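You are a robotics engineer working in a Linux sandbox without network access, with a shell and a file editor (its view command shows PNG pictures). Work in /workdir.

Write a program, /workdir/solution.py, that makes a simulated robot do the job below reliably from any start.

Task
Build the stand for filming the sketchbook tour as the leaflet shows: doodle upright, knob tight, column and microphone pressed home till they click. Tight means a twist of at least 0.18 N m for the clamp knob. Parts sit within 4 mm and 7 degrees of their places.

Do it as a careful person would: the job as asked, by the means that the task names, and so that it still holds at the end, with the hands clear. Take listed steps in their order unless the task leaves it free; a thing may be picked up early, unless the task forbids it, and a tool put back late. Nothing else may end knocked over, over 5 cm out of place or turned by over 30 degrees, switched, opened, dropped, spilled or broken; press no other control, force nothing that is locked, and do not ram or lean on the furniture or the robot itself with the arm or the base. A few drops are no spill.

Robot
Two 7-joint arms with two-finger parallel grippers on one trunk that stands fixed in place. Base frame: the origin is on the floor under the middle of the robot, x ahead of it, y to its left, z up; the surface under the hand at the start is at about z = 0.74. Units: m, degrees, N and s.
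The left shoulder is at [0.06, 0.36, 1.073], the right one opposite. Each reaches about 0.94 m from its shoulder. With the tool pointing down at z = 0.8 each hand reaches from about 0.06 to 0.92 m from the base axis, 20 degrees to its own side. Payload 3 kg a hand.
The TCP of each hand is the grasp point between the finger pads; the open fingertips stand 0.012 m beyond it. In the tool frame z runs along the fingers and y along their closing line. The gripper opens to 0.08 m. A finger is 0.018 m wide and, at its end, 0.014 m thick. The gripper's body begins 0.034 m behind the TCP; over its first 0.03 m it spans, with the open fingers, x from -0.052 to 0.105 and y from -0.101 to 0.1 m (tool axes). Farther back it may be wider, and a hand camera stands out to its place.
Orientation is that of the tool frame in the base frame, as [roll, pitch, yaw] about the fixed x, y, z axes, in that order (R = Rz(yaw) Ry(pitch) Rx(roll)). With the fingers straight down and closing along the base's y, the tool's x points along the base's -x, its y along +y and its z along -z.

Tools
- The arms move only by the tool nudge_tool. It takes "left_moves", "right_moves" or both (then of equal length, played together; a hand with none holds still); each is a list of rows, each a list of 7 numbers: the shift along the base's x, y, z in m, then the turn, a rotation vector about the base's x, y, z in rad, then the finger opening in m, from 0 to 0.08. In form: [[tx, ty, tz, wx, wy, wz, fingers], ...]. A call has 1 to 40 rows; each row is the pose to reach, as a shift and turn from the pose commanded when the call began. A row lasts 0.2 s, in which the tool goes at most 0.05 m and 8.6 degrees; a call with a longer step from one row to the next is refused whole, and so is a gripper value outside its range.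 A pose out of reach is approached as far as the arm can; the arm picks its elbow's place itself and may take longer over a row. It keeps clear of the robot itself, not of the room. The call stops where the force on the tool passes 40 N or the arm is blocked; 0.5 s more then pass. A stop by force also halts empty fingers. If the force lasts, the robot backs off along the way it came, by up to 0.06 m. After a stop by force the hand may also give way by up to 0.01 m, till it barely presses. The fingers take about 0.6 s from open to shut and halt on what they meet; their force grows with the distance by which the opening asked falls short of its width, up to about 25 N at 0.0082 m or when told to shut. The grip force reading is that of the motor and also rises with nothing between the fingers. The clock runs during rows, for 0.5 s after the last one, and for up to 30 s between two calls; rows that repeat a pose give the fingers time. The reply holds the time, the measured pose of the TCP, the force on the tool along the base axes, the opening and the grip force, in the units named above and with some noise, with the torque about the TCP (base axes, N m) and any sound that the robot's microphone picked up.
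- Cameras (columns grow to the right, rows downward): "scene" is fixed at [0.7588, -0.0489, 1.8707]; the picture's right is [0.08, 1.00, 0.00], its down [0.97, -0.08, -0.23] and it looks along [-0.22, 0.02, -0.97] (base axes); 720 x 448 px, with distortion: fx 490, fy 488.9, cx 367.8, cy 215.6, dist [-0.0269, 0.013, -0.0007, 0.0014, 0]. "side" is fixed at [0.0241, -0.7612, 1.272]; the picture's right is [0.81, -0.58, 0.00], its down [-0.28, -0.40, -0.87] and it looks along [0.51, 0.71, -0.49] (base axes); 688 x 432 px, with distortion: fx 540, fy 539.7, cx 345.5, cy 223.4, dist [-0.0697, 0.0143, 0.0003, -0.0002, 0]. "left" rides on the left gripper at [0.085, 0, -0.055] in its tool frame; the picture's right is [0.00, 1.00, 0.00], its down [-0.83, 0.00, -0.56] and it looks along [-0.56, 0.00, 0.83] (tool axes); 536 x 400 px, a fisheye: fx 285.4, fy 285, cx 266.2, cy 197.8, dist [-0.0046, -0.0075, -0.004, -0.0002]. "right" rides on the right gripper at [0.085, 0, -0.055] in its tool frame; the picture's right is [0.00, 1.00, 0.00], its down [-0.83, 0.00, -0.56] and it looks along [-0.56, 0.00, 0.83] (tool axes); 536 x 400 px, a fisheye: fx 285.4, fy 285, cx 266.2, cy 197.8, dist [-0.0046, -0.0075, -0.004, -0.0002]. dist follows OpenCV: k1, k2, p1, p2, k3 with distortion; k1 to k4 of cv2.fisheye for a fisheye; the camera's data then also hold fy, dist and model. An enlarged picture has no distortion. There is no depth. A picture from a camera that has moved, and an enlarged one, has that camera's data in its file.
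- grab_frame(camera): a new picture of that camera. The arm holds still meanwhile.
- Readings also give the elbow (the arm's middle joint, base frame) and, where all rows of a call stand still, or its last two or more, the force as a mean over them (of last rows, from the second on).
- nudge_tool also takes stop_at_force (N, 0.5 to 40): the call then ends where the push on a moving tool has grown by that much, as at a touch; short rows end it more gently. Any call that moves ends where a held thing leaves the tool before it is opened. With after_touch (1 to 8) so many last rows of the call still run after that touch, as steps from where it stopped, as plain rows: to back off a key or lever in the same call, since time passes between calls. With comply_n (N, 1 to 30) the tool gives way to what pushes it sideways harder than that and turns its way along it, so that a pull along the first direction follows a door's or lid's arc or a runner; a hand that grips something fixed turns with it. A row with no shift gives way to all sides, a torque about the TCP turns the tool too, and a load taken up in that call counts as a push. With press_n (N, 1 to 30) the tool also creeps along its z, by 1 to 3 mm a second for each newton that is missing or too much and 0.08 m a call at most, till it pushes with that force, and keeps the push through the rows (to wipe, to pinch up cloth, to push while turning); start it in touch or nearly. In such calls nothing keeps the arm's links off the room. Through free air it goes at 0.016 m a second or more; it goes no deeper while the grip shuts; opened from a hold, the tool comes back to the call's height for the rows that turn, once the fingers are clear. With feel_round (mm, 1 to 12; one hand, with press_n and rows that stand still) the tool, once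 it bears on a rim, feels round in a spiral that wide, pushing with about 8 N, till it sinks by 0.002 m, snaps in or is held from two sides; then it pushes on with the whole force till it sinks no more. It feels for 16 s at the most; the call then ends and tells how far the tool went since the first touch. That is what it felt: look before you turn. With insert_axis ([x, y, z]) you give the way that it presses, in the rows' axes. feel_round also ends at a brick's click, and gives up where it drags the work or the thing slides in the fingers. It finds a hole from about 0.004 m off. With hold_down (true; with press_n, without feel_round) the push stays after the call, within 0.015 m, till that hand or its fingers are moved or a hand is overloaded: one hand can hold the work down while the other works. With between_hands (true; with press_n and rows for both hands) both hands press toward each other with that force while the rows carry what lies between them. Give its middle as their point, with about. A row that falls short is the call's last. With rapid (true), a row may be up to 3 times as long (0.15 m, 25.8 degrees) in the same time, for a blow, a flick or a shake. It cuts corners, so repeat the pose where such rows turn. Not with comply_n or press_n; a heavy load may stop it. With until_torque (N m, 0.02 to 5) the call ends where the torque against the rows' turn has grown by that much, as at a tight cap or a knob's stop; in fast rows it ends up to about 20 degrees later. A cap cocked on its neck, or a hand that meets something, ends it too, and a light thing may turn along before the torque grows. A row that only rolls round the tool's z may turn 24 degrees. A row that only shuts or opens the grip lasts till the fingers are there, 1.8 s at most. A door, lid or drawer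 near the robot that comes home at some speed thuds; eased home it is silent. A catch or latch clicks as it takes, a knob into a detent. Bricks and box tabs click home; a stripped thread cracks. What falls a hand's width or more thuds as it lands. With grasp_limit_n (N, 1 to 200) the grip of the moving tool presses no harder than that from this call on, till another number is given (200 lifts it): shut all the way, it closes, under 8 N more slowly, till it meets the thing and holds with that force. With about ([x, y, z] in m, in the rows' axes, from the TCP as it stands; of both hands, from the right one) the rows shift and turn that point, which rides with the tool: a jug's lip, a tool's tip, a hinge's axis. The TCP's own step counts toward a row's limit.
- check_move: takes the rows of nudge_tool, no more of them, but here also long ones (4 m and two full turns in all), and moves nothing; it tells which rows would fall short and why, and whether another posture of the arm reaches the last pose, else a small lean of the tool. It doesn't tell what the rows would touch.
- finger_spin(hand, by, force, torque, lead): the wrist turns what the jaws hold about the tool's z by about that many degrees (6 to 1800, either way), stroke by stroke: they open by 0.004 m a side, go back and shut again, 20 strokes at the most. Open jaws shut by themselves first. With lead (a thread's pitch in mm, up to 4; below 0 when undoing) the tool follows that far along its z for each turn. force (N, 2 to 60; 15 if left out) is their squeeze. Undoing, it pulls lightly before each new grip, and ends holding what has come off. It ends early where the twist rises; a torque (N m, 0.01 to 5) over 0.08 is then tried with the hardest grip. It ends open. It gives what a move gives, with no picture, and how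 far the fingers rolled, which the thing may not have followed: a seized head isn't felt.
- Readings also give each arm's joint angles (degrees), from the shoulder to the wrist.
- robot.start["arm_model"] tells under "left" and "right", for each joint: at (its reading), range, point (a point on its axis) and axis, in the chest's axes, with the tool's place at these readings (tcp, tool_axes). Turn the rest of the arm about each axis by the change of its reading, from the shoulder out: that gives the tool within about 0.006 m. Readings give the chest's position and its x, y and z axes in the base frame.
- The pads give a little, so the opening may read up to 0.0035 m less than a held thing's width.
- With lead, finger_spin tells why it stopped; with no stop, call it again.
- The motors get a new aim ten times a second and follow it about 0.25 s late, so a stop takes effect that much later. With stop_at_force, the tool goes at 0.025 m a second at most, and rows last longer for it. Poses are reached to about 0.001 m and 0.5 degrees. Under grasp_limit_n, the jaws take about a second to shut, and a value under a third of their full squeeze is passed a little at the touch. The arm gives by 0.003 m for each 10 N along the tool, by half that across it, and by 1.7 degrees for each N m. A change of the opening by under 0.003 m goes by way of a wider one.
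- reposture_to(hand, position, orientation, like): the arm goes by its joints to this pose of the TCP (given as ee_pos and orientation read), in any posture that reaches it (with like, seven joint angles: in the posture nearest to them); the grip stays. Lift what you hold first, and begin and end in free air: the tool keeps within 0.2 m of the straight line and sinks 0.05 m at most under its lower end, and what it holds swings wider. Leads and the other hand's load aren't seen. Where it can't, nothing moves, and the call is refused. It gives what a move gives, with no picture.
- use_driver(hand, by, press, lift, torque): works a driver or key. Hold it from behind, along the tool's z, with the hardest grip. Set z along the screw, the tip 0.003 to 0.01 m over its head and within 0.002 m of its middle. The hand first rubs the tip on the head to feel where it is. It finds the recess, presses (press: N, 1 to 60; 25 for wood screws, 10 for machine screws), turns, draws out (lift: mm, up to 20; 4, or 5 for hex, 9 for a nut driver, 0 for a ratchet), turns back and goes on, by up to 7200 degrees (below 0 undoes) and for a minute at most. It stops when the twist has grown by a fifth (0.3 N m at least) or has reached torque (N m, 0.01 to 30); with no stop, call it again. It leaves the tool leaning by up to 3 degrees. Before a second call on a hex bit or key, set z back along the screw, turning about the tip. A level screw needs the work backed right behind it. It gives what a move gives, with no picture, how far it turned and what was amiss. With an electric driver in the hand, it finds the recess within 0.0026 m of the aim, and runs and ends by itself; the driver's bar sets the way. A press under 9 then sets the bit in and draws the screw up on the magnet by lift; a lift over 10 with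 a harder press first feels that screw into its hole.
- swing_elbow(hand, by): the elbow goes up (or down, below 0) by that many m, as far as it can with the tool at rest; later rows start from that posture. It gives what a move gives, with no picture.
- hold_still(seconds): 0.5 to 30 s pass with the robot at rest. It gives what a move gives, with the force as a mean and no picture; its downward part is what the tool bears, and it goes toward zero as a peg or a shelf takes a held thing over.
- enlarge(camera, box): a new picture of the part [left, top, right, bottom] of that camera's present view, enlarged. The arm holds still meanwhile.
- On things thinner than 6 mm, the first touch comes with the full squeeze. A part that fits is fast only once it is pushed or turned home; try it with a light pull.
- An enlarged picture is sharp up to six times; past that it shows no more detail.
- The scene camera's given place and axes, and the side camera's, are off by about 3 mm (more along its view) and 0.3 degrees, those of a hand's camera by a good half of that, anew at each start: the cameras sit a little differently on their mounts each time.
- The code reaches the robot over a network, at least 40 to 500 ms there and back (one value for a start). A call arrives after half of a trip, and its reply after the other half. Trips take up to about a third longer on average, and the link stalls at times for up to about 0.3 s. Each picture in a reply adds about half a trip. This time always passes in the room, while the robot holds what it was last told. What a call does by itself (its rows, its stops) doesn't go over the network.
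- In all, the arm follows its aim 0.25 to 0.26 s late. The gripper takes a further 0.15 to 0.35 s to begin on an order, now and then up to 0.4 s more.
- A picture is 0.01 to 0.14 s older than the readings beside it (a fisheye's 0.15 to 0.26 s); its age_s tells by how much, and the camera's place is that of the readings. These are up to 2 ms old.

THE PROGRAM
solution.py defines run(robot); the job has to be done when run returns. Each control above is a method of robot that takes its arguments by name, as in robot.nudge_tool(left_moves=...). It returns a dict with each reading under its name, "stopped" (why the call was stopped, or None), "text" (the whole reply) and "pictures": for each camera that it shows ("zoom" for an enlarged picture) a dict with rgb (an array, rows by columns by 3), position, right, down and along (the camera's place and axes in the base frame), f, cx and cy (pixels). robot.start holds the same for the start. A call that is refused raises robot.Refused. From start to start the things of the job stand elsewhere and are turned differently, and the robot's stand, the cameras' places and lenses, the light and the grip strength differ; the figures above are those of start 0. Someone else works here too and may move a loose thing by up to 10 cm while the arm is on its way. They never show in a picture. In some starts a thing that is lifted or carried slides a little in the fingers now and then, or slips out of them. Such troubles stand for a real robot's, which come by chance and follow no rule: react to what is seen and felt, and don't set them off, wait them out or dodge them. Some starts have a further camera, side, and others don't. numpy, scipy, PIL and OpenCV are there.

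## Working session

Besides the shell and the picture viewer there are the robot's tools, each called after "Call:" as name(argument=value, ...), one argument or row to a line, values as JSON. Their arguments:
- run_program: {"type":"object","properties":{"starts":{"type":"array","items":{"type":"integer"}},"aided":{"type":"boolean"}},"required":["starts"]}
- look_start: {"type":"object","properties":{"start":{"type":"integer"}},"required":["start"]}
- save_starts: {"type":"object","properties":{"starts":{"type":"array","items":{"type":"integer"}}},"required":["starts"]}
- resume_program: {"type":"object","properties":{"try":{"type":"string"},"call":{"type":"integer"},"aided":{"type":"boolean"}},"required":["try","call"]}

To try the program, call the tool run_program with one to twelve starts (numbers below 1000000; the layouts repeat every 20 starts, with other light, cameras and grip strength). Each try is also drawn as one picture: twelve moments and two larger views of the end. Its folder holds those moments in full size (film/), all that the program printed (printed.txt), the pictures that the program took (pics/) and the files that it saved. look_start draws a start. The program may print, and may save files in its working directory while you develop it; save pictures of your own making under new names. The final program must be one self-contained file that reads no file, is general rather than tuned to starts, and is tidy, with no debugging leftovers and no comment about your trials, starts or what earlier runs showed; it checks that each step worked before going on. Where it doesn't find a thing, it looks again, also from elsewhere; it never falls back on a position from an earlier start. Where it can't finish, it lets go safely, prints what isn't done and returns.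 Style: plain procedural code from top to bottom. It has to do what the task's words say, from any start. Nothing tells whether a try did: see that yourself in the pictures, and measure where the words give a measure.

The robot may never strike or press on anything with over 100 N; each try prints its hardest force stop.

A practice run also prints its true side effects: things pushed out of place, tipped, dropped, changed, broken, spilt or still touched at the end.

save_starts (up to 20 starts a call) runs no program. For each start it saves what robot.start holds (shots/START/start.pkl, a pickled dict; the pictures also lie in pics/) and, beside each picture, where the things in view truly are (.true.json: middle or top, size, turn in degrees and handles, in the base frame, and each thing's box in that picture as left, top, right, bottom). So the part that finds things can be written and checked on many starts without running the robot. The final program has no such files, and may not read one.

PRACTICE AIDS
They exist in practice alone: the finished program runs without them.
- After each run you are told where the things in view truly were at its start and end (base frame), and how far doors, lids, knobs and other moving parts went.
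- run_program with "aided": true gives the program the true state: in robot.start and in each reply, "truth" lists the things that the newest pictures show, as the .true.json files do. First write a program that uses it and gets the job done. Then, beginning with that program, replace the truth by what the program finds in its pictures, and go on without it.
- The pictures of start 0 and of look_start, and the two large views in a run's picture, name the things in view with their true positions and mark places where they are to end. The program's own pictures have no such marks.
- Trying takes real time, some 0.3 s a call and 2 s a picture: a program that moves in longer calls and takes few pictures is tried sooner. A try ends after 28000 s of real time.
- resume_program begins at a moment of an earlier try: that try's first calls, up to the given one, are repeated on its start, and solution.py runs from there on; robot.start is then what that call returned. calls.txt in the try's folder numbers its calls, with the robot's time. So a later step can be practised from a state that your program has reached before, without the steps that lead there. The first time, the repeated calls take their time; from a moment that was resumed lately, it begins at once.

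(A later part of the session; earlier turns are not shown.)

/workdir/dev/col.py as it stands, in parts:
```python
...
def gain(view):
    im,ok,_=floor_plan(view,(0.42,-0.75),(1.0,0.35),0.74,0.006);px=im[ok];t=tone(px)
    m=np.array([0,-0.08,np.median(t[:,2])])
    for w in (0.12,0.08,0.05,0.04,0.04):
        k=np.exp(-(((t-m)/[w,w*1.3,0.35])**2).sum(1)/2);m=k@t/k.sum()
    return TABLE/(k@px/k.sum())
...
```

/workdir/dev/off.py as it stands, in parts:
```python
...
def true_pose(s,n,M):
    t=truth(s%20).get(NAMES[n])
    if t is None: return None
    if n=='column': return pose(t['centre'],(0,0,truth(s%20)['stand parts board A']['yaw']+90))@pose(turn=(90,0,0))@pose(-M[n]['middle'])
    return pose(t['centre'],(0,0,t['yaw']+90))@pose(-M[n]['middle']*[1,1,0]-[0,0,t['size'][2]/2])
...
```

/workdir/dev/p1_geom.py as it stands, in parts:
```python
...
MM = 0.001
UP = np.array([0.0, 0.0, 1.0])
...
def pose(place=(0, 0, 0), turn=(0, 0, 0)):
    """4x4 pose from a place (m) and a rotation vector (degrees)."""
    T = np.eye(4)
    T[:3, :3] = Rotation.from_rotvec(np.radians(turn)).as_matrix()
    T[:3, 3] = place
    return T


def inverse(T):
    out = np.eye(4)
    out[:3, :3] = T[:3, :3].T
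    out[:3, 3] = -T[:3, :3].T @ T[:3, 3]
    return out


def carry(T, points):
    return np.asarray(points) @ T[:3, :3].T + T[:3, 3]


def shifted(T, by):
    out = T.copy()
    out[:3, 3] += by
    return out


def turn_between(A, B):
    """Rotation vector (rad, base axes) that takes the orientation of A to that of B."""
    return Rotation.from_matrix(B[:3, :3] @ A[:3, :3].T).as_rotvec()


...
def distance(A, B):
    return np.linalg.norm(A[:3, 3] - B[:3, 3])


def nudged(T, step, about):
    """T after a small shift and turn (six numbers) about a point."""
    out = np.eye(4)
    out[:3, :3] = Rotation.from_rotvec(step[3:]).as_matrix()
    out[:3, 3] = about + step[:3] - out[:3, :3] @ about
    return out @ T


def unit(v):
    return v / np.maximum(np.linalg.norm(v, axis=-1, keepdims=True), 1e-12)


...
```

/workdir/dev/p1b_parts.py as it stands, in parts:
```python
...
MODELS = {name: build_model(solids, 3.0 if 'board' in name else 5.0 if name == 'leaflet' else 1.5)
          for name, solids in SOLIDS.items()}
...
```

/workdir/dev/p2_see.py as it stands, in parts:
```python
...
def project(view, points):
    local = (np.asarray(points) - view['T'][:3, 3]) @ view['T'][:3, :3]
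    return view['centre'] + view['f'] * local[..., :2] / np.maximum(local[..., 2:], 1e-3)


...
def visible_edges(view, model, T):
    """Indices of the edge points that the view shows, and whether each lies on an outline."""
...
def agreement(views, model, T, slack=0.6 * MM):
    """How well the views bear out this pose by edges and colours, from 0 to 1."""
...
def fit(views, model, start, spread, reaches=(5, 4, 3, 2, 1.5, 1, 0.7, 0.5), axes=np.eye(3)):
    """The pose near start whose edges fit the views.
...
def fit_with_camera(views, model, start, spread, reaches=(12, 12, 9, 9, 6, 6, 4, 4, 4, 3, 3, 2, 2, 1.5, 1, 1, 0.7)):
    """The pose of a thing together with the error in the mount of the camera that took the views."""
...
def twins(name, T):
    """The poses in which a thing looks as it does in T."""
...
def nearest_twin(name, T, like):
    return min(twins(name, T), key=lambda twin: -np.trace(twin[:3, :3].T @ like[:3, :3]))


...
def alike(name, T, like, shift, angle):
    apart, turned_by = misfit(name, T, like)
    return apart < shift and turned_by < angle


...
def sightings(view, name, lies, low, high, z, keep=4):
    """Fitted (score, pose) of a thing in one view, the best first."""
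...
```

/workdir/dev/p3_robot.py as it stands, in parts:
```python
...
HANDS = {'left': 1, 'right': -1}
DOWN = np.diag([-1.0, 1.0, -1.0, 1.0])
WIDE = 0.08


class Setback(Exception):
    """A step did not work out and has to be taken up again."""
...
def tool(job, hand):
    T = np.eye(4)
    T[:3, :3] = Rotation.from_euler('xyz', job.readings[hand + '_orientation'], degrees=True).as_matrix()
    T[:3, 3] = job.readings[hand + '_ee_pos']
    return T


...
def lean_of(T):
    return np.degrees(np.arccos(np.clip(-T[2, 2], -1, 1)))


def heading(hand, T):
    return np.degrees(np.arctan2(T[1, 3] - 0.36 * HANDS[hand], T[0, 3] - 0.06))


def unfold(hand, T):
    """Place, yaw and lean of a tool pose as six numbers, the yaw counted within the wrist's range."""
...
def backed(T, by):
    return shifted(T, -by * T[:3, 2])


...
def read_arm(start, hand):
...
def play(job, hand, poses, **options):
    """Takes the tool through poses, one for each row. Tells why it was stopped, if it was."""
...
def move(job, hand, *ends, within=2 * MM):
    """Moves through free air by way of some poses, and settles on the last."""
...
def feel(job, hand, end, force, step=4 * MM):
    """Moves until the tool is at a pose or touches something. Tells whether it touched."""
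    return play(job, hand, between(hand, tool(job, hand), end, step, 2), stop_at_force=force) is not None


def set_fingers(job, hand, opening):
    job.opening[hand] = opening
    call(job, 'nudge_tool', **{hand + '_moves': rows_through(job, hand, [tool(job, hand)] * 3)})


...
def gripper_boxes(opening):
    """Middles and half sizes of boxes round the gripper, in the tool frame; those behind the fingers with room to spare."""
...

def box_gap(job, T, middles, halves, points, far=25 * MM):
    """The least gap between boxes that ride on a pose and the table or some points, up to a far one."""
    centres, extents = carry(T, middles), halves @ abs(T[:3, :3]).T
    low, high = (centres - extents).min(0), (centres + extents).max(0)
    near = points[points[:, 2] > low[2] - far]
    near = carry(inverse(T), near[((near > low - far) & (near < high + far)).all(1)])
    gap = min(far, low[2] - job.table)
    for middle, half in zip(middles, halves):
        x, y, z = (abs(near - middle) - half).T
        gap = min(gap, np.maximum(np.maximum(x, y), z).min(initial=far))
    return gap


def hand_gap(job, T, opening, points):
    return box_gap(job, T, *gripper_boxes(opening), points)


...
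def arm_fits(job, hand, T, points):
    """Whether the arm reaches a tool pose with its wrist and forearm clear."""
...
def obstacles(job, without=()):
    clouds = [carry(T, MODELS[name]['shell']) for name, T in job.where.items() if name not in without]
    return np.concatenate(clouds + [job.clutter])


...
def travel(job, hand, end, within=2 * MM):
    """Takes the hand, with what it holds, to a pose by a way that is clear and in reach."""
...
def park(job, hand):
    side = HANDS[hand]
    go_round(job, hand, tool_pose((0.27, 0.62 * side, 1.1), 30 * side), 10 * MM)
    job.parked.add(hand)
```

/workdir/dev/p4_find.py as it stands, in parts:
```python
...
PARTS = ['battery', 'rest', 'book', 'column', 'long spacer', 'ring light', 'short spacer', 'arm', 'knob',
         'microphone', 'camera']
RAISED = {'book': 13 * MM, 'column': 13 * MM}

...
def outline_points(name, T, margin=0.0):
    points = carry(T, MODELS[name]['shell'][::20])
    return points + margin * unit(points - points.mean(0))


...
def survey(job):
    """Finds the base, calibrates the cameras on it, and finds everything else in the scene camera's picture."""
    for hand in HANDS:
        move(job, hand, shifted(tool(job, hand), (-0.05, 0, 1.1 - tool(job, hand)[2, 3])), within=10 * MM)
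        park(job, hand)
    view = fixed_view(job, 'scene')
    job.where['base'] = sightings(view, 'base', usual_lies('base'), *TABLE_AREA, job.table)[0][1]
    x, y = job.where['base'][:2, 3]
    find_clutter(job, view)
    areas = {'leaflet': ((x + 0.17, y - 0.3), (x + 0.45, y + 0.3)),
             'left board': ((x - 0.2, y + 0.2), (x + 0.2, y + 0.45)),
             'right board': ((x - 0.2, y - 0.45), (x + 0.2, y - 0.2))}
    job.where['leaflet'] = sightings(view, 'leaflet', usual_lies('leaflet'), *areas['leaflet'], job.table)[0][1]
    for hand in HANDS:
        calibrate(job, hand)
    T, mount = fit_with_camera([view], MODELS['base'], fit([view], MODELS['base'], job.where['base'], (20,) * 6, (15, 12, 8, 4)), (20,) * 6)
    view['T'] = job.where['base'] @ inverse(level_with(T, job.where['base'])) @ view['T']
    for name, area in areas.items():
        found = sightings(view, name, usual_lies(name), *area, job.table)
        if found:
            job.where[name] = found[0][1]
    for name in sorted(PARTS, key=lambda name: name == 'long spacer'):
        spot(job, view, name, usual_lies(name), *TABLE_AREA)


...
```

```bash
cd /workdir; python3 - <<'E'
p='dev/p4_find.py';s=open(p).read()
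a=s.index("    T, mount = fit_with_camera([view], MODELS['base'], fit(");b=s.index("    for name, area in areas.items():")
s=s[:a]+"""    seen = fit([view], MODELS['base'], seen, (20, 20, 1, 0.02, 0.02, 1), (3, 3, 2, 2, 1.5, 1.5))
    job.mount['scene'] = inverse(view['T']) @ job.where['base'] @ inverse(seen) @ view['T']
    view['T'] = view['T'] @ job.mount['scene']
"""+s[b:]
s=s.replace("    job.where['base'] = sightings(view, 'base'","    seen = job.where['base'] = sightings(view, 'base'")
s+='''

def best_fit(views, name, starts, spread, reaches=(8, 6, 5, 4, 3, 2, 1.5, 1, 0.7, 0.5), axes=np.eye(3)):
    """Score and pose of the best fit from several starts."""
    fits = [fit(views, MODELS[name], start, spread, reaches, axes) for start in starts]
    return max(((agreement(views, MODELS[name], T), T) for T in fits), key=lambda entry: entry[0])


def jostled(name, T, steps, axes=np.eye(3)):
    """T after each of some shifts and turns (three mm, three degrees) along and about the axes."""
    about = carry(T, MODELS[name]['middle'])
    return [nudged(T, np.concatenate([axes @ step[:3] * MM, axes @ np.radians(step[3:])]), about) for step in steps]


def recognise(job, views, name):
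    """Fits a part that lies about where it is thought to be. Tells whether every view bears that out."""
    T = job.where[name]
    heights = [(0, 0, dz, 0, 0, 0) for dz in (0, -4, 5, 11)]
    tilts = [(0, 0, 6, a, b, 0) for a, b in [(14, 0), (-14, 0), (0, 14), (0, -14)]]
    score, T = best_fit(views, name, jostled(name, T, heights), (10, 10, 5, 8, 8, 20))
    if score < 0.7:
        starts = jostled(name, T, heights[:1] + tilts, T[:3, :3]) + jostled(name, job.where[name], tilts, T[:3, :3])
        score, T = best_fit(views, name, starts, (10, 10, 5, 8, 8, 20))
    if min(agreement([view], MODELS[name], T) for view in views) < SURE:
        return False
    job.where[name] = T
    return True


def refresh_neighbours(job, view, name):
    """Refits the things round a part, so that the fingers can be kept off them."""
    middle = carry(job.where[name], MODELS[name]['middle'])
    for other, T in job.where.items():
        model = MODELS[other]
        near = np.linalg.norm(carry(T, model['shell'][::10]) - middle, axis=1).min() < MODELS[name]['radius'] + 0.05
        if near and other != name and other not in job.fitted:
            spread = (4, 4, 0.1, 0.05, 0.05, 2) if other not in PARTS else (4, 4, 3, 2, 2, 8)
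            score, found = best_fit([view], other, [T], spread)
            if score > SURE and alike(other, found, T, 20 * MM, 15):
                job.where[other] = found


def check_grip(job):
    """Measures how the held part sits in the fingers, where it may have slid."""
    held = job.held
    now = tool(job, held.hand)
    T = now @ held.grip
    view = hand_view(job, held.hand, outline_points(held.name, T, 6 * MM))
    spread, axes = (3, 0.3, 3, 0.4, 5, 0.4), now[:3, :3]
    score, found = best_fit([view], held.name, [T], spread, (4, 3, 2, 1.5, 1, 0.7, 0.5, 0.5), axes)
    if score < 0.7:
        slides = [(x, 0, z, 0, turn, 0) for x, z in [(0, 0), (5, 0), (-5, 0), (0, 6)] for turn in (0, 12, -12)]
        starts = [now @ pose(np.array(step[:3]) * MM, step[3:]) @ held.grip for step in slides]
        score, found = best_fit([view], held.name, [found] + starts, spread, axes=axes)
    if score < SURE:
        raise Setback('the %s is not to be made out in the fingers' % held.name)
    held.grip = inverse(now) @ found
'''
s=s.replace("RAISED = {","SURE = 0.35\nRAISED = {")
open(p,'w').write(s)
E
cat > dev/p5_plan.py <<'E'


# ---------------------------------------------------------------- choosing how to hold a part

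# What a part sits on, its place there (mm), and the height above its place at which it meets the stand (mm).
SEATS = {
    'battery': ('base', (55.2, -62, 14.3), 8),
    'rest': ('base', (-30, 0, 14.3), 8),
    'book': ('rest', (0, 0, 13), 7),
    'column': ('base', (70.7, 0, 17.5), 26.2),
    'long spacer': ('column', (0, 0, 30.2), 149.1),
    'ring light': ('column', (0, 0, 90.2), 89.1),
    'short spacer': ('column', (0, 0, 112.2), 67.1),
    'arm': ('column', (0, 0, 147.2), 32.1),
    'knob': ('column', (0, 0, 169.2), 10.1),
    'microphone': ('arm', (-48, 0, 9.7), 6.6),
    'camera': ('arm', (-100, 0, -6), 16),
}
SLEEVES = ('long spacer', 'ring light', 'short spacer', 'arm')

# Middle of a hold (mm), direction in which the fingers close (degrees from x), width (mm),
# how far the TCP may stay short of the middle (mm, the first is best), and what speaks against the hold.
HOLDS = {
    'battery': [((x, 0, 10), 90, 30, (11.5, 14), abs(x) / 12) for x in (0, 12, 20)] + [((0, 0, 10), 0, 64, (11.5, 14), 2)],
    'rest': [((0, y, 4), 0, 58, (10, 12), y / 10) for y in (0, 14)],
    'book': [((0, y, 1), 0, 49, (8.8, 11), abs(y) / 10) for y in (0, 12, -12)],
    'column': [((0, 0, z), 90, 15.2, (3, 6), abs(z - 90) / 40) for z in (90, 105, 115, 150, 156)],
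    'long spacer': [((0, 0, z), 90, 26, (0, 4, 8), 0.3 * k) for k, z in enumerate((50, 55, 40, 30))],
    'ring light': [((x, 0, 5.5), 90, 16, (8.5, 11), 0.3 * k) for k, x in enumerate((-38, -28))]
    + [((-100 + 42 * np.cos(a), 42 * np.sin(a), 7.4), np.degrees(a), 16, (6.5, 9), 2.5)
       for a in np.radians([45, -45, 90, -90])],
    'short spacer': [((0, 0, z), 90, 26, (0, 4, 8), 0.3 * k) for k, z in enumerate((30, 25, 17.5))],
    'arm': [((x, 0, 4.8), 90, 21.6, (9.2, 11.5), 0.5 * k) for k, x in enumerate((-50, -34, -62, -26))]
    + [((-100, 0, 2.5), 90, 65.6, (11.3,), 3)],
    'knob': [((0, 0, 11), 90, 31, (3.7, 6.5), 0)],
    'microphone': [((0, 0, 28.5), 90, 21.2, (3.7, 7), 0)],
    'camera': [((0, 0, 24), 90, 56, (6, 10), 0), ((0, 0, 24), 0, 40, (6, 10), 0.5)],
}


def seat(job, name):
    parent, place, _ = SEATS[name]
    return job.where[parent] @ pose(np.array(place) * MM)


def equals(name, T):
    """The poses that are as good as T; the book has a way up."""
    return [T] if name == 'book' else twins(name, T)


def grips(name):
    """All ways to hold a part, as (cost, pose of the part in the tool frame, width)."""
    for middle, across, width, shorts, cost in HOLDS[name]:
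        site = pose(np.array(middle) * MM, (0, 0, across - 90))
        for pitch in np.arange(0, 360, 7.5):
            for flip in (0, 180):
                T = site @ pose(turn=(0, pitch, 0)) @ DOWN @ pose(turn=(0, 0, flip))
                for k, short in enumerate(shorts):
                    yield cost + 0.8 * k, inverse(backed(T, short * MM)), width * MM


def strain(hand, T):
    """How awkward a tool pose is for an arm."""
    wrist = backed(T, 0.207)[:2, 3] - (0.06, 0.36 * HANDS[hand])
    twist = unfold(hand, T)[3] - heading(hand, T) + 30 * HANDS[hand]
    return (lean_of(T) / 30) ** 2 + (twist / 140) ** 4 + (twist / 200) ** 2 + (np.linalg.norm(wrist) / 0.76) ** 6


def crowding(job, T, opening, exact, rough):
    """What speaks against a tool pose for its nearness to things, or None if it would touch one."""
    if hand_gap(job, T, opening, exact) < 0.9 * MM:
        return None
    gap = box_gap(job, shifted(T, 0), *gripper_boxes(opening), rough, table=False)
    return None if gap < 2 * MM else max(0, 12 - gap / MM) ** 2 / 25


def rate_pick(job, hand, T, width, exact, rough):
    """(cost, opening) of taking a part with this tool pose, or None."""
    for cost, room in [(0, 14 * MM), (1, 8 * MM)]:
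        opening = min(WIDE, width + room)
        costs = [crowding(job, backed(T, by), opening, exact, rough) for by in (0, 0.02, 0.045, HOVER)]
        if None not in costs:
            fits = all(arm_fits(job, hand, backed(T, by), rough) for by in (0, HOVER))
            return (cost + max(costs), opening) if fits else None
    return None


def rate_place(job, hand, T, width, exact, rough, rise, falls):
    """(cost, height above its place at which it is let go) of putting a part down with this tool pose, or None."""
    opening = min(WIDE, width + 7 * MM)
    for fall in falls:
        last = shifted(T, fall * UP)
        costs = [crowding(job, last, opening, exact, rough)]
        if costs[0] is not None:
            stops = [backed(last, 0.02), backed(last, 0.04), shifted(T, rise * UP)]
            costs += [crowding(job, stop, opening, exact, rough) for stop in stops]
        if None not in costs:
            fits = all(arm_fits(job, hand, stop, rough) for stop in (last, stops[2]))
            return (max(costs) + fall / (8 * MM), fall) if fits else None
    return None


def cheapest(options, rate, bound):
    """The best of (strain, tool pose) options under a bound, as (cost, tool pose, detail of its rating)."""
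    best = None
    for cost, T in options:
        if cost >= bound:
            break
        rating = rate(T)
        if rating and cost + rating[0] < bound:
            bound = cost + rating[0]
            best = bound, T, rating[1]
    return best


def plan_move(job, name, goals, hands=HANDS, onto_stand=True):
    """The easiest hand and grip that take a part from where it lies to one of some poses, or None."""
    known = [other for other in job.where if other in job.fitted or 'board' in other]
    rough = obstacles(job, known + [name])
    exact = np.concatenate([carry(job.where[other], MODELS[other]['shell']) for other in known])
    at_pick = np.concatenate([exact, carry(job.where[name], MODELS[name]['shell'])])
    rise = (SEATS[name][2] + 15) * MM if onto_stand else 0.03
    falls = np.array([0, 3, 6, 10, 15, 22, 30, 40, 50, 60]) * MM if onto_stand and name in SLEEVES else [0]
    steepest = 1 if onto_stand and name == 'knob' else 61
    starts, goals = np.array(equals(name, job.where[name])), np.array(goals)
    choices = []
    for cost, grip, width in grips(name):
        picks = [T for T in starts @ inverse(grip) if -T[2, 2] > np.cos(np.radians(61))]
        places = [T for T in goals @ inverse(grip) if -T[2, 2] > np.cos(np.radians(steepest))]
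        for hand in hands if picks and places else []:
            options = [sorted(((strain(hand, T) + 3 * job.shunned.count(sign_of(hand, T)), T) for T in poses),
                              key=lambda entry: entry[0]) for poses in (picks, places)]
            choices.append((cost + options[0][0][0] + options[1][0][0], cost, hand, grip, width, *options))
    best, bound = None, 25
    for least, cost, hand, grip, width, picks, places in sorted(choices, key=lambda entry: entry[0]):
        if least >= bound:
            break
        place = cheapest(places, lambda T: rate_place(job, hand, T, width, exact, rough, rise, falls),
                         bound - cost - picks[0][0])
        pick = place and cheapest(picks, lambda T: rate_pick(job, hand, T, width, at_pick, rough),
                                  bound - cost - place[0])
        if pick:
            bound = cost + pick[0] + place[0]
            best = SimpleNamespace(name=name, hand=hand, grip=grip, width=width, pick=pick[1], opening=pick[2],
                                   goal=place[1] @ grip, fall=place[2], cost=bound)
    return best


def sign_of(hand, T):
    """A coarse name for a tool pose, by which one that failed is known again."""
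    return hand, *np.rint(T[:3, 3] / 0.02), *np.rint(2 * T[:3, 0])
E
cat > dev/p6_job.py <<'E'


# ---------------------------------------------------------------- picking up

def plan_fitting(job, name, hands=HANDS):
    plan = plan_move(job, name, equals(name, seat(job, name)), hands)
    if plan is None:
        raise Setback('no grip takes the %s to its place' % name)
    return plan


def side_look(job, plan):
    """A view of a part from beside the way that the hand will take to it."""
    points = obstacles(job)
    start = tool(job, plan.hand)[:3, 3]
    beside = [plan.pick @ pose((x, y, -z)) for z in (0.11, 0.15) for x, y in [(0, 0.08), (0, -0.08), (0.06, 0), (-0.05, 0)]]
    beside[:2] = sorted(beside[:2], key=lambda T: np.linalg.norm(T[:3, 3] - start))
    for T in beside:
        if hand_gap(job, T, WIDE, points) > 20 * MM and arm_fits(job, plan.hand, T, points):
            job.opening[plan.hand] = WIDE
            travel(job, plan.hand, T, 10 * MM)
            return hand_view(job, plan.hand, outline_points(plan.name, job.where[plan.name], 45 * MM))
    raise Setback('there is no room to look at the %s' % plan.name)


def pick_up(job, name):
    """Measures a part from two sides, takes it and lifts it. Returns the plan for it."""
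    plan = plan_fitting(job, name)
    hand = plan.hand
    views = [side_look(job, plan)]
    if not recognise(job, views, name):
        raise Setback('the %s is not where it was' % name)
    refresh_neighbours(job, views[0], name)
    plan = plan_fitting(job, name, [hand])
    travel(job, hand, backed(plan.pick, HOVER))
    views.append(hand_view(job, hand, outline_points(name, job.where[name], 10 * MM)))
    if not recognise(job, views, name):
        raise Setback('the %s is not where it was' % name)
    plan = plan_fitting(job, name, [hand])
    job.opening[hand] = plan.opening
    travel(job, hand, backed(plan.pick, HOVER))
    move(job, hand, backed(plan.pick, 0.04), within=0.7 * MM)
    if feel(job, hand, plan.pick, 6):
        raise Setback('the fingers met something on their way to the %s' % name)
    if distance(tool(job, hand), plan.pick) > 0.6 * MM:
        move(job, hand, plan.pick, within=0.6 * MM)
    set_fingers(job, hand, 0)
    if abs(job.readings[hand + '_opening'] - plan.width + 1.5 * MM) > 4 * MM:
        raise Setback('the fingers did not close on the %s' % name)
    job.held = plan
    del job.where[name]
    move(job, hand, shifted(tool(job, hand), 0.04 * UP), within=10 * MM)
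    return plan


# ---------------------------------------------------------------- putting in place

def refit_parent(job, hand, name):
    """Measures what a part is to sit on, with the hand that brings it."""
    parent, _, entry = SEATS[name]
    goal = seat(job, name)
    reach = max(0.04, MODELS[name]['radius']) if parent != 'base' else 0.09
    mouth = goal @ pose((0, 0, entry * MM))
    view = hand_view(job, hand, carry(mouth, reach * np.vstack([np.eye(3), -np.eye(3)])))
    score, T = best_fit([view], parent, [job.where[parent]], (2, 2, 0.15, 0.1, 0.1, 1), (3, 2, 1.5, 1, 1, 0.7, 0.5))
    if score > SURE:
        job.where[parent] = T


def bring(job, goal, height):
    """The tool pose that holds the part so high over a pose."""
    return goal @ pose((0, 0, height)) @ inverse(job.held.grip)


def height_over(job, goal):
    return (inverse(goal) @ tool(job, job.held.hand) @ job.held.grip)[2, 3]


def let_go(job):
    plan, hand = job.held, job.held.hand
    job.where[plan.name] = tool(job, hand) @ plan.grip
    job.held = None
    set_fingers(job, hand, min(WIDE, plan.width + 7 * MM))
    move(job, hand, backed(tool(job, hand), 0.04), within=10 * MM)


def put_in_place(job, plan):
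    name, hand = plan.name, plan.hand
    entry = SEATS[name][2] * MM
    twin = inverse(seat(job, name)) @ plan.goal
    travel(job, hand, bring(job, plan.goal, entry + 15 * MM))
    check_grip(job)
    refit_parent(job, hand, name)
    goal = seat(job, name) @ twin
    up = seat(job, name) @ inverse(goal)
    plan.grip = plan.grip @ inverse(twin)
    goal = seat(job, name)
    spin = pose(turn=(0, 0, 0))
    goal = nearest_twin(name, goal, tool(job, hand) @ plan.grip)
    move(job, hand, bring(job, goal, entry + 3 * MM), within=0.4 * MM)
    touched = feel(job, hand, bring(job, goal, plan.fall or -2 * MM), 5, 2 * MM if entry < 0.03 else 4 * MM)
    print(name, 'touched', touched, 'height', round(height_over(job, goal) / MM, 1))
    if name in ('column', 'microphone'):
        play(job, hand, [tool(job, hand)] * 10, press_n=20, insert_axis=[0, 0, -1])
        print(name, 'pressed', round(height_over(job, goal) / MM, 1))
    if name == 'knob':
        job.held = None
        for _ in range(3):
            reply = call(job, 'finger_spin', hand=hand, by=1800, force=20, torque=0.3, lead=1.0)
            print(reply['text'][:300])
            break
        job.held = plan
    let_go(job)
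    job.where[name] = seat(job, name)
    job.fitted.append(name)
    view = hand_view(job, hand, outline_points(name, job.where[name], 10 * MM))
    score, T = best_fit([view], name, [job.where[name]], (2, 2, 2, 2, 2, 5))
    print(name, 'seated', round(score, 2), np.round((inverse(seat(job, name)) @ T)[:3, 3] / MM, 1),
          np.round(np.degrees(turn_between(seat(job, name), T)), 1))


def run(robot):
    job = SimpleNamespace(robot=robot, readings=dict(robot.start), table=0.74, where={}, fitted=['base'], held=None,
                          clutter=np.zeros((0, 3)), parked=set(), shunned=[],
                          arms={hand: read_arm(robot.start, hand) for hand in HANDS},
                          opening={hand: WIDE for hand in HANDS}, gain={hand: np.ones(3) for hand in HANDS},
                          mount={camera: np.eye(4) for camera in ('left', 'right', 'scene', 'side')})
    survey(job)
    for name in PARTS:
        put_in_place(job, pick_up(job, name))
    for hand in HANDS:
        park(job, hand)
E
python3 - <<'E'
p='/workdir/dev/p3_robot.py';s=open(p).read()
s=s.replace("WIDE = 0.08\n","WIDE = 0.08\nHOVER = 0.075\n")
s=s.replace("points, far=25 * MM):","points, table=True, far=25 * MM):").replace("gap = min(far, low[2] - job.table)","gap = min(far, low[2] - job.table) if table else far")
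open(p,'w').write(s)
E
cat > dev/dbg.py <<'E'


# ---- development hooks (not part of the final program)
import pickle, time, traceback, os
np.set_printoptions(suppress=True, precision=2, linewidth=200)
cv2.setNumThreads(1)
_LOG = {}
def log(*a):
    if 'f' not in _LOG: _LOG['f'] = open('log.txt', 'a')
    print(*a, file=_LOG['f'], flush=True)
_call, _best_fit, _plan_move, _run, _hand_view = call, best_fit, plan_move, run, hand_view
_NAMES = {'base':'filming stand base','battery':'battery pack','rest':'book rest','book':'open doodle book','column':'square column','long spacer':'long spacer','ring light':'ring light','short spacer':'short spacer','arm':'camera arm','knob':'clamp knob','microphone':'microphone','camera':'small camera'}
def call(job, control, **a):
    _LOG['job'] = job
    r = _call(job, control, **a)
    _LOG['n'] = _LOG.get('n', 0) + 1
    if 'truth' in r: _LOG.setdefault('truth', {}).update({t['name']: t for t in r['truth']})
    if control not in ('enlarge', 'check_move'):
        h = a.get('hand') or ('left' if 'left_moves' in a else 'right')
        extra = {k: v for k, v in a.items() if 'moves' not in k and k not in ('hand',)}
        odd = {k: v for k, v in r.items() if not k.startswith(('left_', 'right_', 'chest', 'left j', 'right j')) and k not in ('text', 'time', 'pictures', 'truth') and v}
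        log('  #%d t%.1f' % (_LOG['n'], r.get('time', 0)), control[:5], h[0], len(a.get(h + '_moves', [])), extra or '', (unfold(h, tool(job, h)) * [1e3, 1e3, 1e3, 1, 1, 1]).round(1), 'F', r[h + '_wrist_force'], 'o', r[h + '_opening'], 'q', np.round(r[h + '_joint angles']).astype(int), odd or '')
    elif control == 'check_move' and 'fall short' in r['text']: log('  check:', r['text'][:200])
    return r
def _overlay(view, items, r=10):
    im = np.ascontiguousarray((255 * np.clip(view['rgb'] / 255, 0, 1) ** 0.8).astype(np.uint8))
    for model, T in items:
        idx, out = visible_edges(view, model, T)
        for p, o in zip(project(view, carry(T, model['points'][idx])), out): cv2.circle(im, (int(p[0] * 16), int(p[1] * 16)), r, (255, 0, 255) if o else (0, 255, 255), -1, cv2.LINE_AA, 4)
    return im[..., ::-1]
def hand_view(job, hand, points):
    v = _hand_view(job, hand, points); v['n'] = _LOG['n']; v['tool'] = tool(job, hand); v['opening'] = job.readings[hand + '_opening']
    names = {id(m): k for k, m in MODELS.items()}
    os.makedirs('v', exist_ok=True)
    pickle.dump(dict(v, rgb=cv2.imencode('.jpg', np.clip(v['rgb'] / job.gain[hand], 0, 255).round().astype(np.uint8), [1, 97])[1], gain=job.gain[hand], slopes={}, blockers=[(names[id(m)], T) for m, T in v['blockers'] if id(m) in names]), open('v/%03d.pkl' % v['n'], 'wb'))
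    return v
def best_fit(views, name, starts, spread, *a, **k):
    t = time.process_time(); score, T = _best_fit(views, name, starts, spread, *a, **k)
    who = traceback.extract_stack()[-2].name; m = MODELS[name]['middle']; tr = _LOG.get('truth', {}).get(_NAMES.get(name))
    ax = k.get('axes', a[1] if len(a) > 1 else np.eye(3))
    log('fit', who, name, 'v', [v.get('n') for v in views], 'x%d' % len(starts), 'score %.2f' % score, 'moved', ax.T @ (carry(T, m) - carry(starts[0], m)) / MM, ax.T @ np.degrees(turn_between(starts[0], T)), 'err', ((carry(T, m) - tr['centre']) / MM).round(1) if tr else '', '%.1fs' % (time.process_time() - t))
    if who != 'refresh_neighbours' and 'n' in views[-1]:
        cv2.imwrite('v/%03d_%s_%s.jpg' % (views[-1]['n'], who, name.replace(' ', '')), _overlay(views[-1], [(MODELS[name], T)]))
        pickle.dump(dict(name=name, views=[v['n'] for v in views], starts=starts, T=T, score=score, who=who, spread=spread, axes=ax), open('v/%03d_%s_%s.fit' % (views[-1]['n'], who, name.replace(' ', '')), 'wb'))
    return score, T
def plan_move(job, name, *a, **k):
    t = time.process_time(); p = _plan_move(job, name, *a, **k)
    log('plan', name, p and (p.hand, 'cost %.1f' % p.cost, 'tcp', (inverse(p.grip)[:3, 3] / MM).round(1), 'pick', unfold(p.hand, p.pick)[3:].round(), 'place', unfold(p.hand, p.goal @ inverse(p.grip))[3:].round(), 'fall', p.fall / MM), '%.1fs' % (time.process_time() - t))
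    return p
_pick_up = pick_up
def pick_up(job, name, *a, **k):
    pickle.dump({k: v for k, v in vars(job).items() if k not in ('robot', 'readings')}, open('state_%03d_%s.pkl' % (_LOG['n'], name.replace(' ', '')), 'wb'))
    log('=====', name, 'at call', _LOG['n'])
    return _pick_up(job, name, *a, **k)
_survey = survey
RESUME = None
def survey(job):
    if RESUME:
        vars(job).update(pickle.load(open(RESUME, 'rb')))
        job.robot.start['pictures'] = pickle.load(open('/workdir/shots/0/start.pkl', 'rb'))['pictures']
        PARTS[:] = [p for p in PARTS]
        return
    _survey(job)
    log('survey', {k: T[:3, 3].round(3).tolist() for k, T in job.where.items()}, {k: (T[:3, 3] / MM).round(1).tolist() for k, T in job.mount.items()}, job.gain, 'cpu %.0f' % time.process_time())
def run(robot):
    _LOG.clear()
    try: _run(robot)
    except Exception:
        log(traceback.format_exc()); print(traceback.format_exc()[-600:])
    log('cpu %.0f' % time.process_time())
E
cat > mk.sh <<'E'
#!/bin/bash
# mk.sh [final]  builds solution.py
cd /workdir/dev
cat p1_geom.py p1b_parts.py p2_see.py p3_robot.py p4_find.py p5_plan.py p6_job.py > ../solution.py
[ "$1" = final ] || cat dbg.py >> ../solution.py
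[ -n "$2" ] && echo "RESUME='$2'" >> ../solution.py
python3 -m py_compile ../solution.py && wc -l ../solution.py
E
chmod +x mk.sh; ./mk.sh
cat > dev/t_plan.py <<'E'
exec(open('/workdir/dev/off.py').read())
for f in ('p3_robot','p4_find','p5_plan'): exec(open(f'/workdir/dev/{f}.py').read())
np.set_printoptions(suppress=True,precision=1,linewidth=200)
for s in map(int,sys.argv[1:]):
    st=pickle.load(open(f'/workdir/shots/{s}/start.pkl','rb'))
    job=SimpleNamespace(arms={h:read_arm(st,h) for h in HANDS},readings=st,table=0.74,fitted=['base'],held=None,clutter=np.zeros((0,3)),shunned=[])
    job.where={n:true_pose(s,n,MODELS) for n in MODELS if true_pose(s,n,MODELS) is not None}
    if 'leaflet' in job.where: job.where['leaflet']=job.where['leaflet']@pose(MODELS['leaflet']['middle']*[1,1,0])
    else: job.where['leaflet']=job.where['base']@pose((0.27,0,0))
    o=[]
    for n in PARTS:
        t=time.time();p=plan_move(job,n,equals(n,seat(job,n))) if n in job.where else None
        o.append('%s:'%n[:5]+('%s %.1f z%.0f,x%.0f ln%.0f y%.0f>%.0f f%.0f'%(p.hand[0],p.cost,inverse(p.grip)[2,3]/MM,inverse(p.grip)[0,3]/MM,lean_of(p.pick),unfold(p.hand,p.pick)[3],unfold(p.hand,p.goal@inverse(p.grip))[3],p.fall/MM) if p else 'NONE')+' %.0fs'%(time.time()-t))
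        job.where[n]=seat(job,n);job.fitted.append(n)
    print(s,' | '.join(o),flush=True)
E
OMP_NUM_THREADS=1 python3 dev/t_plan.py 0 1 7 16
```

```text
1457 ../solution.py
0 batte:l 0.8 z21,x0 ln0 y-26>-0 f0 1s | rest:r 0.5 z14,x0 ln0 y18>90 f0 0s | book:r 2.7 z10,x-0 ln8 y87>90 f0 2s | colum:NONE 13s | long :r 7.8 z61,x6 ln45 y49>180 f0 52s | ring :l 2.9 z14,x-70 ln0 y-57>-45 f0 1s | short:l 2.0 z34,x-1 ln8 y-57>-90 f3 4s | arm:r 2.9 z16,x-52 ln8 y86>0 f0 0s | knob:r 1.1 z15,x0 ln0 y83>60 f0 0s | micro:r 0.8 z32,x-0 ln7 y39>60 f0 0s | camer:l 0.5 z30,x1 ln8 y-60>0 f0 0s
1 batte:r 0.5 z21,x0 ln0 y136>0 f0 0s | rest:r 0.3 z14,x0 ln0 y90>90 f0 0s | book:r 0.5 z10,x0 ln8 y90>90 f0 0s | colum:l 5.7 z92,x3 ln30 y-94>-90 f0 1s | long :r 7.6 z61,x6 ln45 y116>90 f0 39s | ring :l 3.0 z14,x-70 ln0 y-49>-45 f0 1s | short:r 1.9 z34,x1 ln8 y6>90 f3 4s | arm:r 3.8 z14,x-100 ln0 y95>0 f0 3s | knob:r 0.4 z15,x0 ln0 y57>60 f0 0s | micro:r 0.3 z32,x0 ln0 y7>60 f0 1s | camer:r 0.3 z30,x0 ln0 y30>0 f0 0s
7 batte:r 0.8 z21,x0 ln0 y54>0 f0 0s | rest:r 0.5 z14,x0 ln0 y-4>90 f0 0s | book:r 0.6 z10,x0 ln0 y89>90 f0 0s | colum:l 6.6 z92,x3 ln30 y-90>-90 f0 0s | long :r 8.0 z61,x6 ln45 y65>90 f0 53s | ring :l 2.8 z16,x-39 ln8 y-77>-180 f0 1s | short:r 2.0 z34,x1 ln8 y54>0 f3 3s | arm:r 1.9 z14,x-50 ln0 y-85>0 f0 0s | knob:r 0.7 z15,x0 ln0 y21>45 f0 0s | micro:r 0.8 z32,x0 ln8 y11>45 f0 0s | camer:r 0.8 z30,x1 ln8 y95>0 f0 0s
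16 batte:r 1.0 z21,x0 ln0 y21>0 f0 0s | rest:r 6.8 z16,x0 ln15 y30>90 f0 2s | book:r 0.6 z10,x0 ln0 y90>90 f0 0s | colum:l 12.9 z160,x-4 ln45 y-90>0 f0 14s | long :r 8.9 z61,x6 ln45 y161>180 f0 62s | ring :l 3.3 z14,x-70 ln0 y-45>-45 f0 1s | short:r 2.2 z34,x-1 ln8 y49>0 f3 5s | arm:r 1.8 z14,x-50 ln0 y77>180 f0 0s | knob:r 1.1 z15,x0 ln0 y19>60 f0 0s | micro:r 0.9 z32,x0 ln8 y50>45 f0 1s | camer:l 1.2 z30,x0 ln0 y-112>0 f0 0s
```

```bash
cd /workdir; python3 - <<'E'
p='dev/p5_plan.py';s=open(p).read()
s=s[:s.index("def grips(name):")]+'''def grips(name):
    """All ways to hold a part: what speaks against each, the tool's pose in the part's frame, and the width."""
    found = []
    for middle, across, width, shorts, cost in HOLDS[name]:
        site = pose(np.array(middle) * MM, (0, 0, across - 90))
        for pitch in [quarter + more for quarter in range(0, 360, 90) for more in (-30, -15, -7.5, 0, 7.5, 15, 30, 45)]:
            for flip in (0, 180):
                T = site @ pose(turn=(0, pitch, 0)) @ DOWN @ pose(turn=(0, 0, flip))
                found += [(cost + 0.8 * k + 0.6 * (pitch % 90 != 0), backed(T, short * MM), width * MM)
                          for k, short in enumerate(shorts)]
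    return [np.array(column) for column in zip(*found)]


def strain(hand, poses, steepest):
    """How awkward each of many tool poses is for an arm."""
    lean = np.degrees(np.arccos(np.clip(-poses[..., 2, 2], -1, 1)))
    wrist = poses[..., :2, 3] - 0.207 * poses[..., :2, 2] - (0.06, 0.36 * HANDS[hand])
    yaw = np.arctan2(-poses[..., 1, 0] - poses[..., 0, 1], poses[..., 1, 1] - poses[..., 0, 0])
    twist = (np.degrees(yaw - np.arctan2(wrist[..., 1], wrist[..., 0])) + 40 * HANDS[hand] + 180) % 360 - 180
    reach = np.linalg.norm(wrist, axis=-1)
    cost = (lean / 32) ** 2 + (twist / 140) ** 4 + (twist / 200) ** 2 + (reach / 0.76) ** 6
    return np.where((lean < steepest) & (reach < 0.81), cost, np.inf)


def fall_for(name, hold):
    """How far over its place a sleeve has to be let go, for the hand to stay clear of the column."""
    middles, halves = gripper_boxes(0.04)
    lines = [(0, 0, 179.3), (3, 0, 179.3), (-3, 0, 179.3), (8, 8, 168), (8, -8, 168), (-8, 8, 168), (-8, -8, 168)]
    depths = np.arange(0, 90, 1.5)
    points = (np.array(lines)[:, None] - depths[:, None] * UP - SEATS[name][1]) * MM
    inside = (abs(carry(inverse(hold), points)[:, :, None] - middles[:6]) < halves[:6] + 1.2 * MM).all(3).any((0, 2))
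    return (depths[inside].max() + 1.5) * MM if inside.any() else 0.0


def crowding(job, poses, opening, exact, rough):
    """What speaks against some tool poses for their nearness to things; infinite if one would touch."""
    boxes, least = gripper_boxes(opening), 12 * MM
    for T in poses:
        least = min(least, box_gap(job, T, *boxes, rough, False, 12 * MM))
        if least < 2 * MM or box_gap(job, T, *boxes, exact, True, 2 * MM) < 0.9 * MM:
            return np.inf
    return (12 - least / MM) ** 2 / 25


def rate_pick(job, hand, T, width, exact, rough):
    """The cost of taking a part with this tool pose, and the opening for it."""
    for extra, room in [(0, 14 * MM), (1, 8 * MM)]:
        opening = min(WIDE, width + room)
        cost = crowding(job, [backed(T, by) for by in (0, 0.02, 0.045, HOVER)], opening, exact, rough)
        if cost < np.inf and all(arm_fits(job, hand, backed(T, by), rough) for by in (0, HOVER)):
            return cost + extra + 3 * job.shunned.count(sign_of(hand, T)), opening
    return np.inf, None


def rate_place(job, hand, T, width, exact, rough, rise):
    """The cost of letting go of a part with this tool pose, coming from so far above."""
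    stops = [T, shifted(T, rise * UP), backed(T, 0.02), backed(T, 0.04)]
    cost = crowding(job, stops, min(WIDE, width + 7 * MM), exact, rough)
    if cost < np.inf and all(arm_fits(job, hand, stop, rough) for stop in stops[:2]):
        return cost + 3 * job.shunned.count(sign_of(hand, T)), None
    return np.inf, None


def cheapest(costs, rate, bound):
    """Cost, number and detail of the best option under a bound, rating no more of them than needed."""
    best = np.inf, None, None
    for k in np.argsort(costs):
        if costs[k] >= min(bound, best[0]):
            break
        extra, detail = rate(k)
        if costs[k] + extra < min(bound, best[0]):
            best = costs[k] + extra, k, detail
    return best


def rolled(poses, degrees):
    """Tool poses tipped about the TCP, so that one finger stands higher than the other."""
    out = poses.copy()
    axes = unit(np.cross(poses[..., :3, 1], UP)).reshape(-1, 3)
    turns = Rotation.from_rotvec(axes * np.radians(degrees)).as_matrix().reshape(poses.shape[:-2] + (3, 3))
    out[..., :3, :3] = turns @ poses[..., :3, :3]
    return out


def nearby(points, T, reach=0.33):
    return points[np.linalg.norm(points[:, :2] - T[:2, 3], axis=1) < reach]


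def plan_move(job, name, goal, hands=HANDS, onto_stand=True, like=None):
    """The easiest hand and grip that take a part from where it lies to a pose, or None.

    With like, only grips that are turned about as that plan's are weighed."""
    start = job.where[name]
    known = [other for other in job.where if other in job.fitted or 'board' in other]
    rough = obstacles(job, known + [name])
    exact = np.concatenate([carry(job.where[other], MODELS[other]['shell']) for other in known])
    at_pick = nearby(np.concatenate([exact, carry(start, MODELS[name]['shell'])]), start), nearby(rough, start, 0.5)
    at_place = nearby(exact, goal), nearby(rough, goal, 0.5)
    costs, holds, widths = grips(name)
    goals = np.array(equals(name, goal))
    picks, places = np.array(equals(name, start)) @ holds[:, None], goals @ holds[:, None]
    rolls = np.array([0, 8, -8, 15, -15] if name == 'column' else [0, 7, -7])
    roll_costs = np.repeat(abs(rolls) / 5, picks.shape[1])
    picks = np.concatenate([rolled(picks, roll) for roll in rolls], axis=1)
    if like:
        roll_costs = roll_costs + np.where(np.einsum('ijkl,kl->ij', picks[..., :3, :3], like.pick[:3, :3]) > 2.8, 0, np.inf)
    falls = np.zeros(places.shape[:2])
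    if onto_stand and name in SLEEVES:
        for k, twin in np.argwhere((places[..., 2, 2] < -0.45) & np.isfinite(roll_costs + costs[:, None]).any(1)[:, None]):
            same = np.flatnonzero(goals[:twin, 2, 2] * goals[twin, 2, 2] > 0)
            falls[k, twin] = falls[k, same[0]] if len(same) else fall_for(name, inverse(goal) @ places[k, twin])
    places[..., 2, 3] += falls
    rise = (SEATS[name][2] + 15) * MM if onto_stand else 0.03
    choices = []
    for hand in hands:
        pick_costs = strain(hand, picks, 62) + roll_costs
        place_costs = strain(hand, places, 3 if onto_stand and name == 'knob' else 62) + falls / (7 * MM)
        least = costs + pick_costs.min(1) + place_costs.min(1)
        choices += [(least[k], k, hand, pick_costs[k], place_costs[k]) for k in np.flatnonzero(least < np.inf)]
    best, bound = None, 22
    for least, k, hand, pick_costs, place_costs in sorted(choices, key=lambda choice: choice[0]):
        if least >= bound:
            break
        place_cost, j, _ = cheapest(
            place_costs, lambda j: rate_place(job, hand, places[k, j], widths[k], *at_place, rise - falls[k, j]),
            bound - costs[k] - pick_costs.min())
        pick_cost, i, opening = cheapest(
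            pick_costs, lambda i: rate_pick(job, hand, picks[k, i], widths[k], *at_pick), bound - costs[k] - place_cost)
        if pick_cost < np.inf:
            bound = costs[k] + pick_cost + place_cost
            best = SimpleNamespace(name=name, hand=hand, grip=inverse(holds[k]), width=widths[k], pick=picks[k, i],
                                   opening=opening, place=places[k, j], goal=goals[j], fall=falls[k, j], cost=bound)
    return best


def sign_of(hand, T):
    """A coarse name for a tool pose, by which one that failed is known again."""
    return hand, *np.rint(T[:3, 3] / 0.02), *np.rint(2 * T[:3, 0])
'''
open(p,'w').write(s)
p='dev/p3_robot.py';s=open(p).read()
old=s[s.index("    near = points[points[:, 2] > low[2] - far]"):s.index("def hand_gap")]
new='''    gap = min(far, low[2] - job.table) if table else far
    near = points[points[:, 2] > low[2] - far]
    near = carry(inverse(T), near[((near > low - far) & (near < high + far)).all(1)]).T
    if near.size:
        x, y, z = (abs(near[k] - middles[:, k, None]) - halves[:, k, None] for k in range(3))
        gap = min(gap, np.maximum(np.maximum(x, y), z).min())
    return gap


'''
open(p,'w').write(s.replace(old,new))
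p='dev/t_plan.py';s=open(p).read()
s=s.replace("equals(n,seat(job,n))","seat(job,n)").replace("unfold(p.hand,p.goal@inverse(p.grip))","unfold(p.hand,p.place)").replace("o.append(","if not p or p.cost>2.5 or time.time()-t>3: o.append(")
open(p,'w').write(s)
E
(OMP_NUM_THREADS=1 python3 dev/t_plan.py 0 1 2 3 4 5 6 7 8 9 > /tmp/p1.txt &  OMP_NUM_THREADS=1 python3 dev/t_plan.py 10 11 12 13 14 15 16 17 18 19 > /tmp/p2.txt; wait); cat /tmp/p1.txt /tmp/p2.txt
```

```text
0 book:r 3.3 z10,x-0 ln8 y87>90 f0 1s | colum:NONE 3s | long :r 7.5 z61,x6 ln45 y139>180 f0 0s | ring :l 2.9 z14,x-70 ln0 y-57>-45 f0 0s | arm:r 3.2 z14,x-62 ln0 y86>0 f0 0s
1 colum:l 5.7 z92,x3 ln30 y-94>-90 f0 0s | long :r 7.4 z61,x6 ln45 y116>90 f0 0s | ring :l 3.0 z14,x-70 ln0 y-49>-45 f0 0s | arm:r 3.8 z14,x-100 ln0 y95>0 f0 1s
2 colum:l 8.9 z93,x5 ln31 y-89>-90 f0 1s | long :l 7.6 z61,x6 ln45 y-155>-180 f0 0s | ring :l 3.1 z14,x-70 ln0 y-42>-45 f0 0s | short:r 3.5 z30,x0 ln0 y-3>90 f8 0s
3 colum:l 6.1 z92,x3 ln30 y-90>-90 f0 0s | long :l 12.3 z55,x-0 ln8 y-15>-90 f64 4s | ring :l 3.0 z14,x-70 ln0 y-45>-45 f0 0s | short:r 2.5 z30,x0 ln0 y57>90 f8 0s | knob:r 5.7 z15,x0 ln0 y43>75 f0 1s
4 colum:l 5.5 z92,x3 ln30 y-93>-90 f0 0s | long :r 7.2 z61,x6 ln45 y120>180 f0 0s | ring :l 2.8 z14,x-70 ln0 y-48>-45 f0 0s | arm:r 2.9 z16,x-47 ln15 y104>0 f0 1s
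5 colum:l 5.8 z92,x3 ln30 y-91>-90 f0 0s | long :r 11.6 z55,x0 ln0 y-26>90 f64 4s | ring :l 2.9 z14,x-70 ln0 y-46>-45 f0 0s
6 colum:l 5.5 z92,x3 ln30 y-92>-90 f0 0s | long :r 7.2 z61,x6 ln45 y141>180 f0 0s | ring :l 2.9 z14,x-70 ln0 y-47>-45 f0 0s
7 colum:l 6.5 z92,x3 ln30 y-90>-90 f0 0s | long :r 7.6 z61,x6 ln45 y155>180 f0 0s | ring :l 3.4 z16,x-41 ln15 y-77>-180 f0 0s
8 colum:r 8.7 z93,x5 ln31 y92>180 f0 3s | long :r 7.1 z61,x6 ln45 y9>180 f0 0s | ring :l 2.7 z14,x-70 ln0 y-19>-45 f0 0s | knob:NONE 0s
9 colum:l 6.3 z92,x3 ln30 y-92>-90 f0 0s | long :r 7.5 z61,x6 ln45 y88>180 f0 0s | ring :l 3.3 z14,x-70 ln0 y-47>-45 f0 0s | camer:r 2.8 z29,x-3 ln30 y44>0 f0 1s
10 colum:l 5.4 z92,x3 ln30 y-90>-90 f0 0s | long :r 6.9 z61,x6 ln45 y68>90 f0 0s | ring :l 2.6 z16,x-41 ln15 y-55>-180 f0 0s | micro:NONE 41s
11 batte:l 4.8 z-1,x0 ln0 y-44>-90 f0 2s | colum:l 7.2 z92,x-3 ln30 y-91>-90 f0 1s | long :r 7.4 z61,x6 ln45 y78>180 f0 0s | ring :l 3.2 z14,x-70 ln0 y-46>-45 f0 0s
12 colum:l 6.1 z92,x3 ln30 y-93>-90 f0 0s | long :r 7.8 z61,x6 ln45 y119>180 f0 0s | ring :l 3.0 z14,x-70 ln0 y-34>-45 f0 0s | arm:r 2.8 z14,x-50 ln0 y-52>0 f0 0s
13 rest:NONE 2s | colum:l 5.6 z92,x3 ln30 y-90>-90 f0 0s | long :l 7.4 z61,x6 ln45 y-120>-180 f0 0s | ring :l 2.8 z14,x-70 ln0 y-45>-45 f0 0s
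14 rest:r 6.5 z14,x0 ln0 y89>90 f0 2s | colum:l 5.6 z92,x3 ln30 y-87>-90 f0 0s | long :r 7.2 z61,x6 ln45 y25>180 f0 0s | ring :l 2.9 z14,x-70 ln0 y-42>-45 f0 0s
15 book:r 4.6 z10,x0 ln0 y90>90 f0 2s | colum:l 6.0 z92,x-3 ln30 y-92>-90 f0 0s | long :r 7.6 z61,x6 ln45 y107>180 f0 0s | ring :l 2.8 z14,x-70 ln0 y-47>-45 f0 0s | micro:r 2.7 z32,x-1 ln15 y27>60 f0 0s
16 rest:r 7.3 z16,x-0 ln15 y30>90 f0 1s | colum:l 13.1 z160,x-4 ln45 y-90>0 f0 5s | long :r 8.3 z61,x6 ln45 y161>180 f0 0s | ring :l 3.3 z14,x-70 ln0 y-45>-45 f0 0s
17 colum:l 6.1 z107,x3 ln30 y-90>-90 f0 0s | long :l 7.4 z61,x-6 ln45 y-150>-180 f0 0s | ring :l 2.9 z14,x-100 ln0 y16>0 f0 0s | arm:l 9.6 z16,x-26 ln7 y-90>0 f0 4s | camer:l 2.8 z30,x-2 ln17 y-71>0 f0 1s
18 colum:l 5.7 z92,x3 ln30 y-90>-90 f0 0s | long :l 8.4 z61,x6 ln45 y-164>-180 f0 0s | ring :l 2.8 z14,x-70 ln0 y-45>-45 f0 0s | short:r 2.7 z30,x0 ln0 y6>90 f8 0s
19 batte:r 4.6 z24,x16 ln15 y22>0 f0 4s | colum:l 5.5 z92,x3 ln30 y-91>-90 f0 0s | long :r 7.0 z61,x6 ln45 y99>90 f0 0s | ring :l 3.2 z14,x-100 ln0 y-106>0 f0 0s | knob:NONE 6s
```

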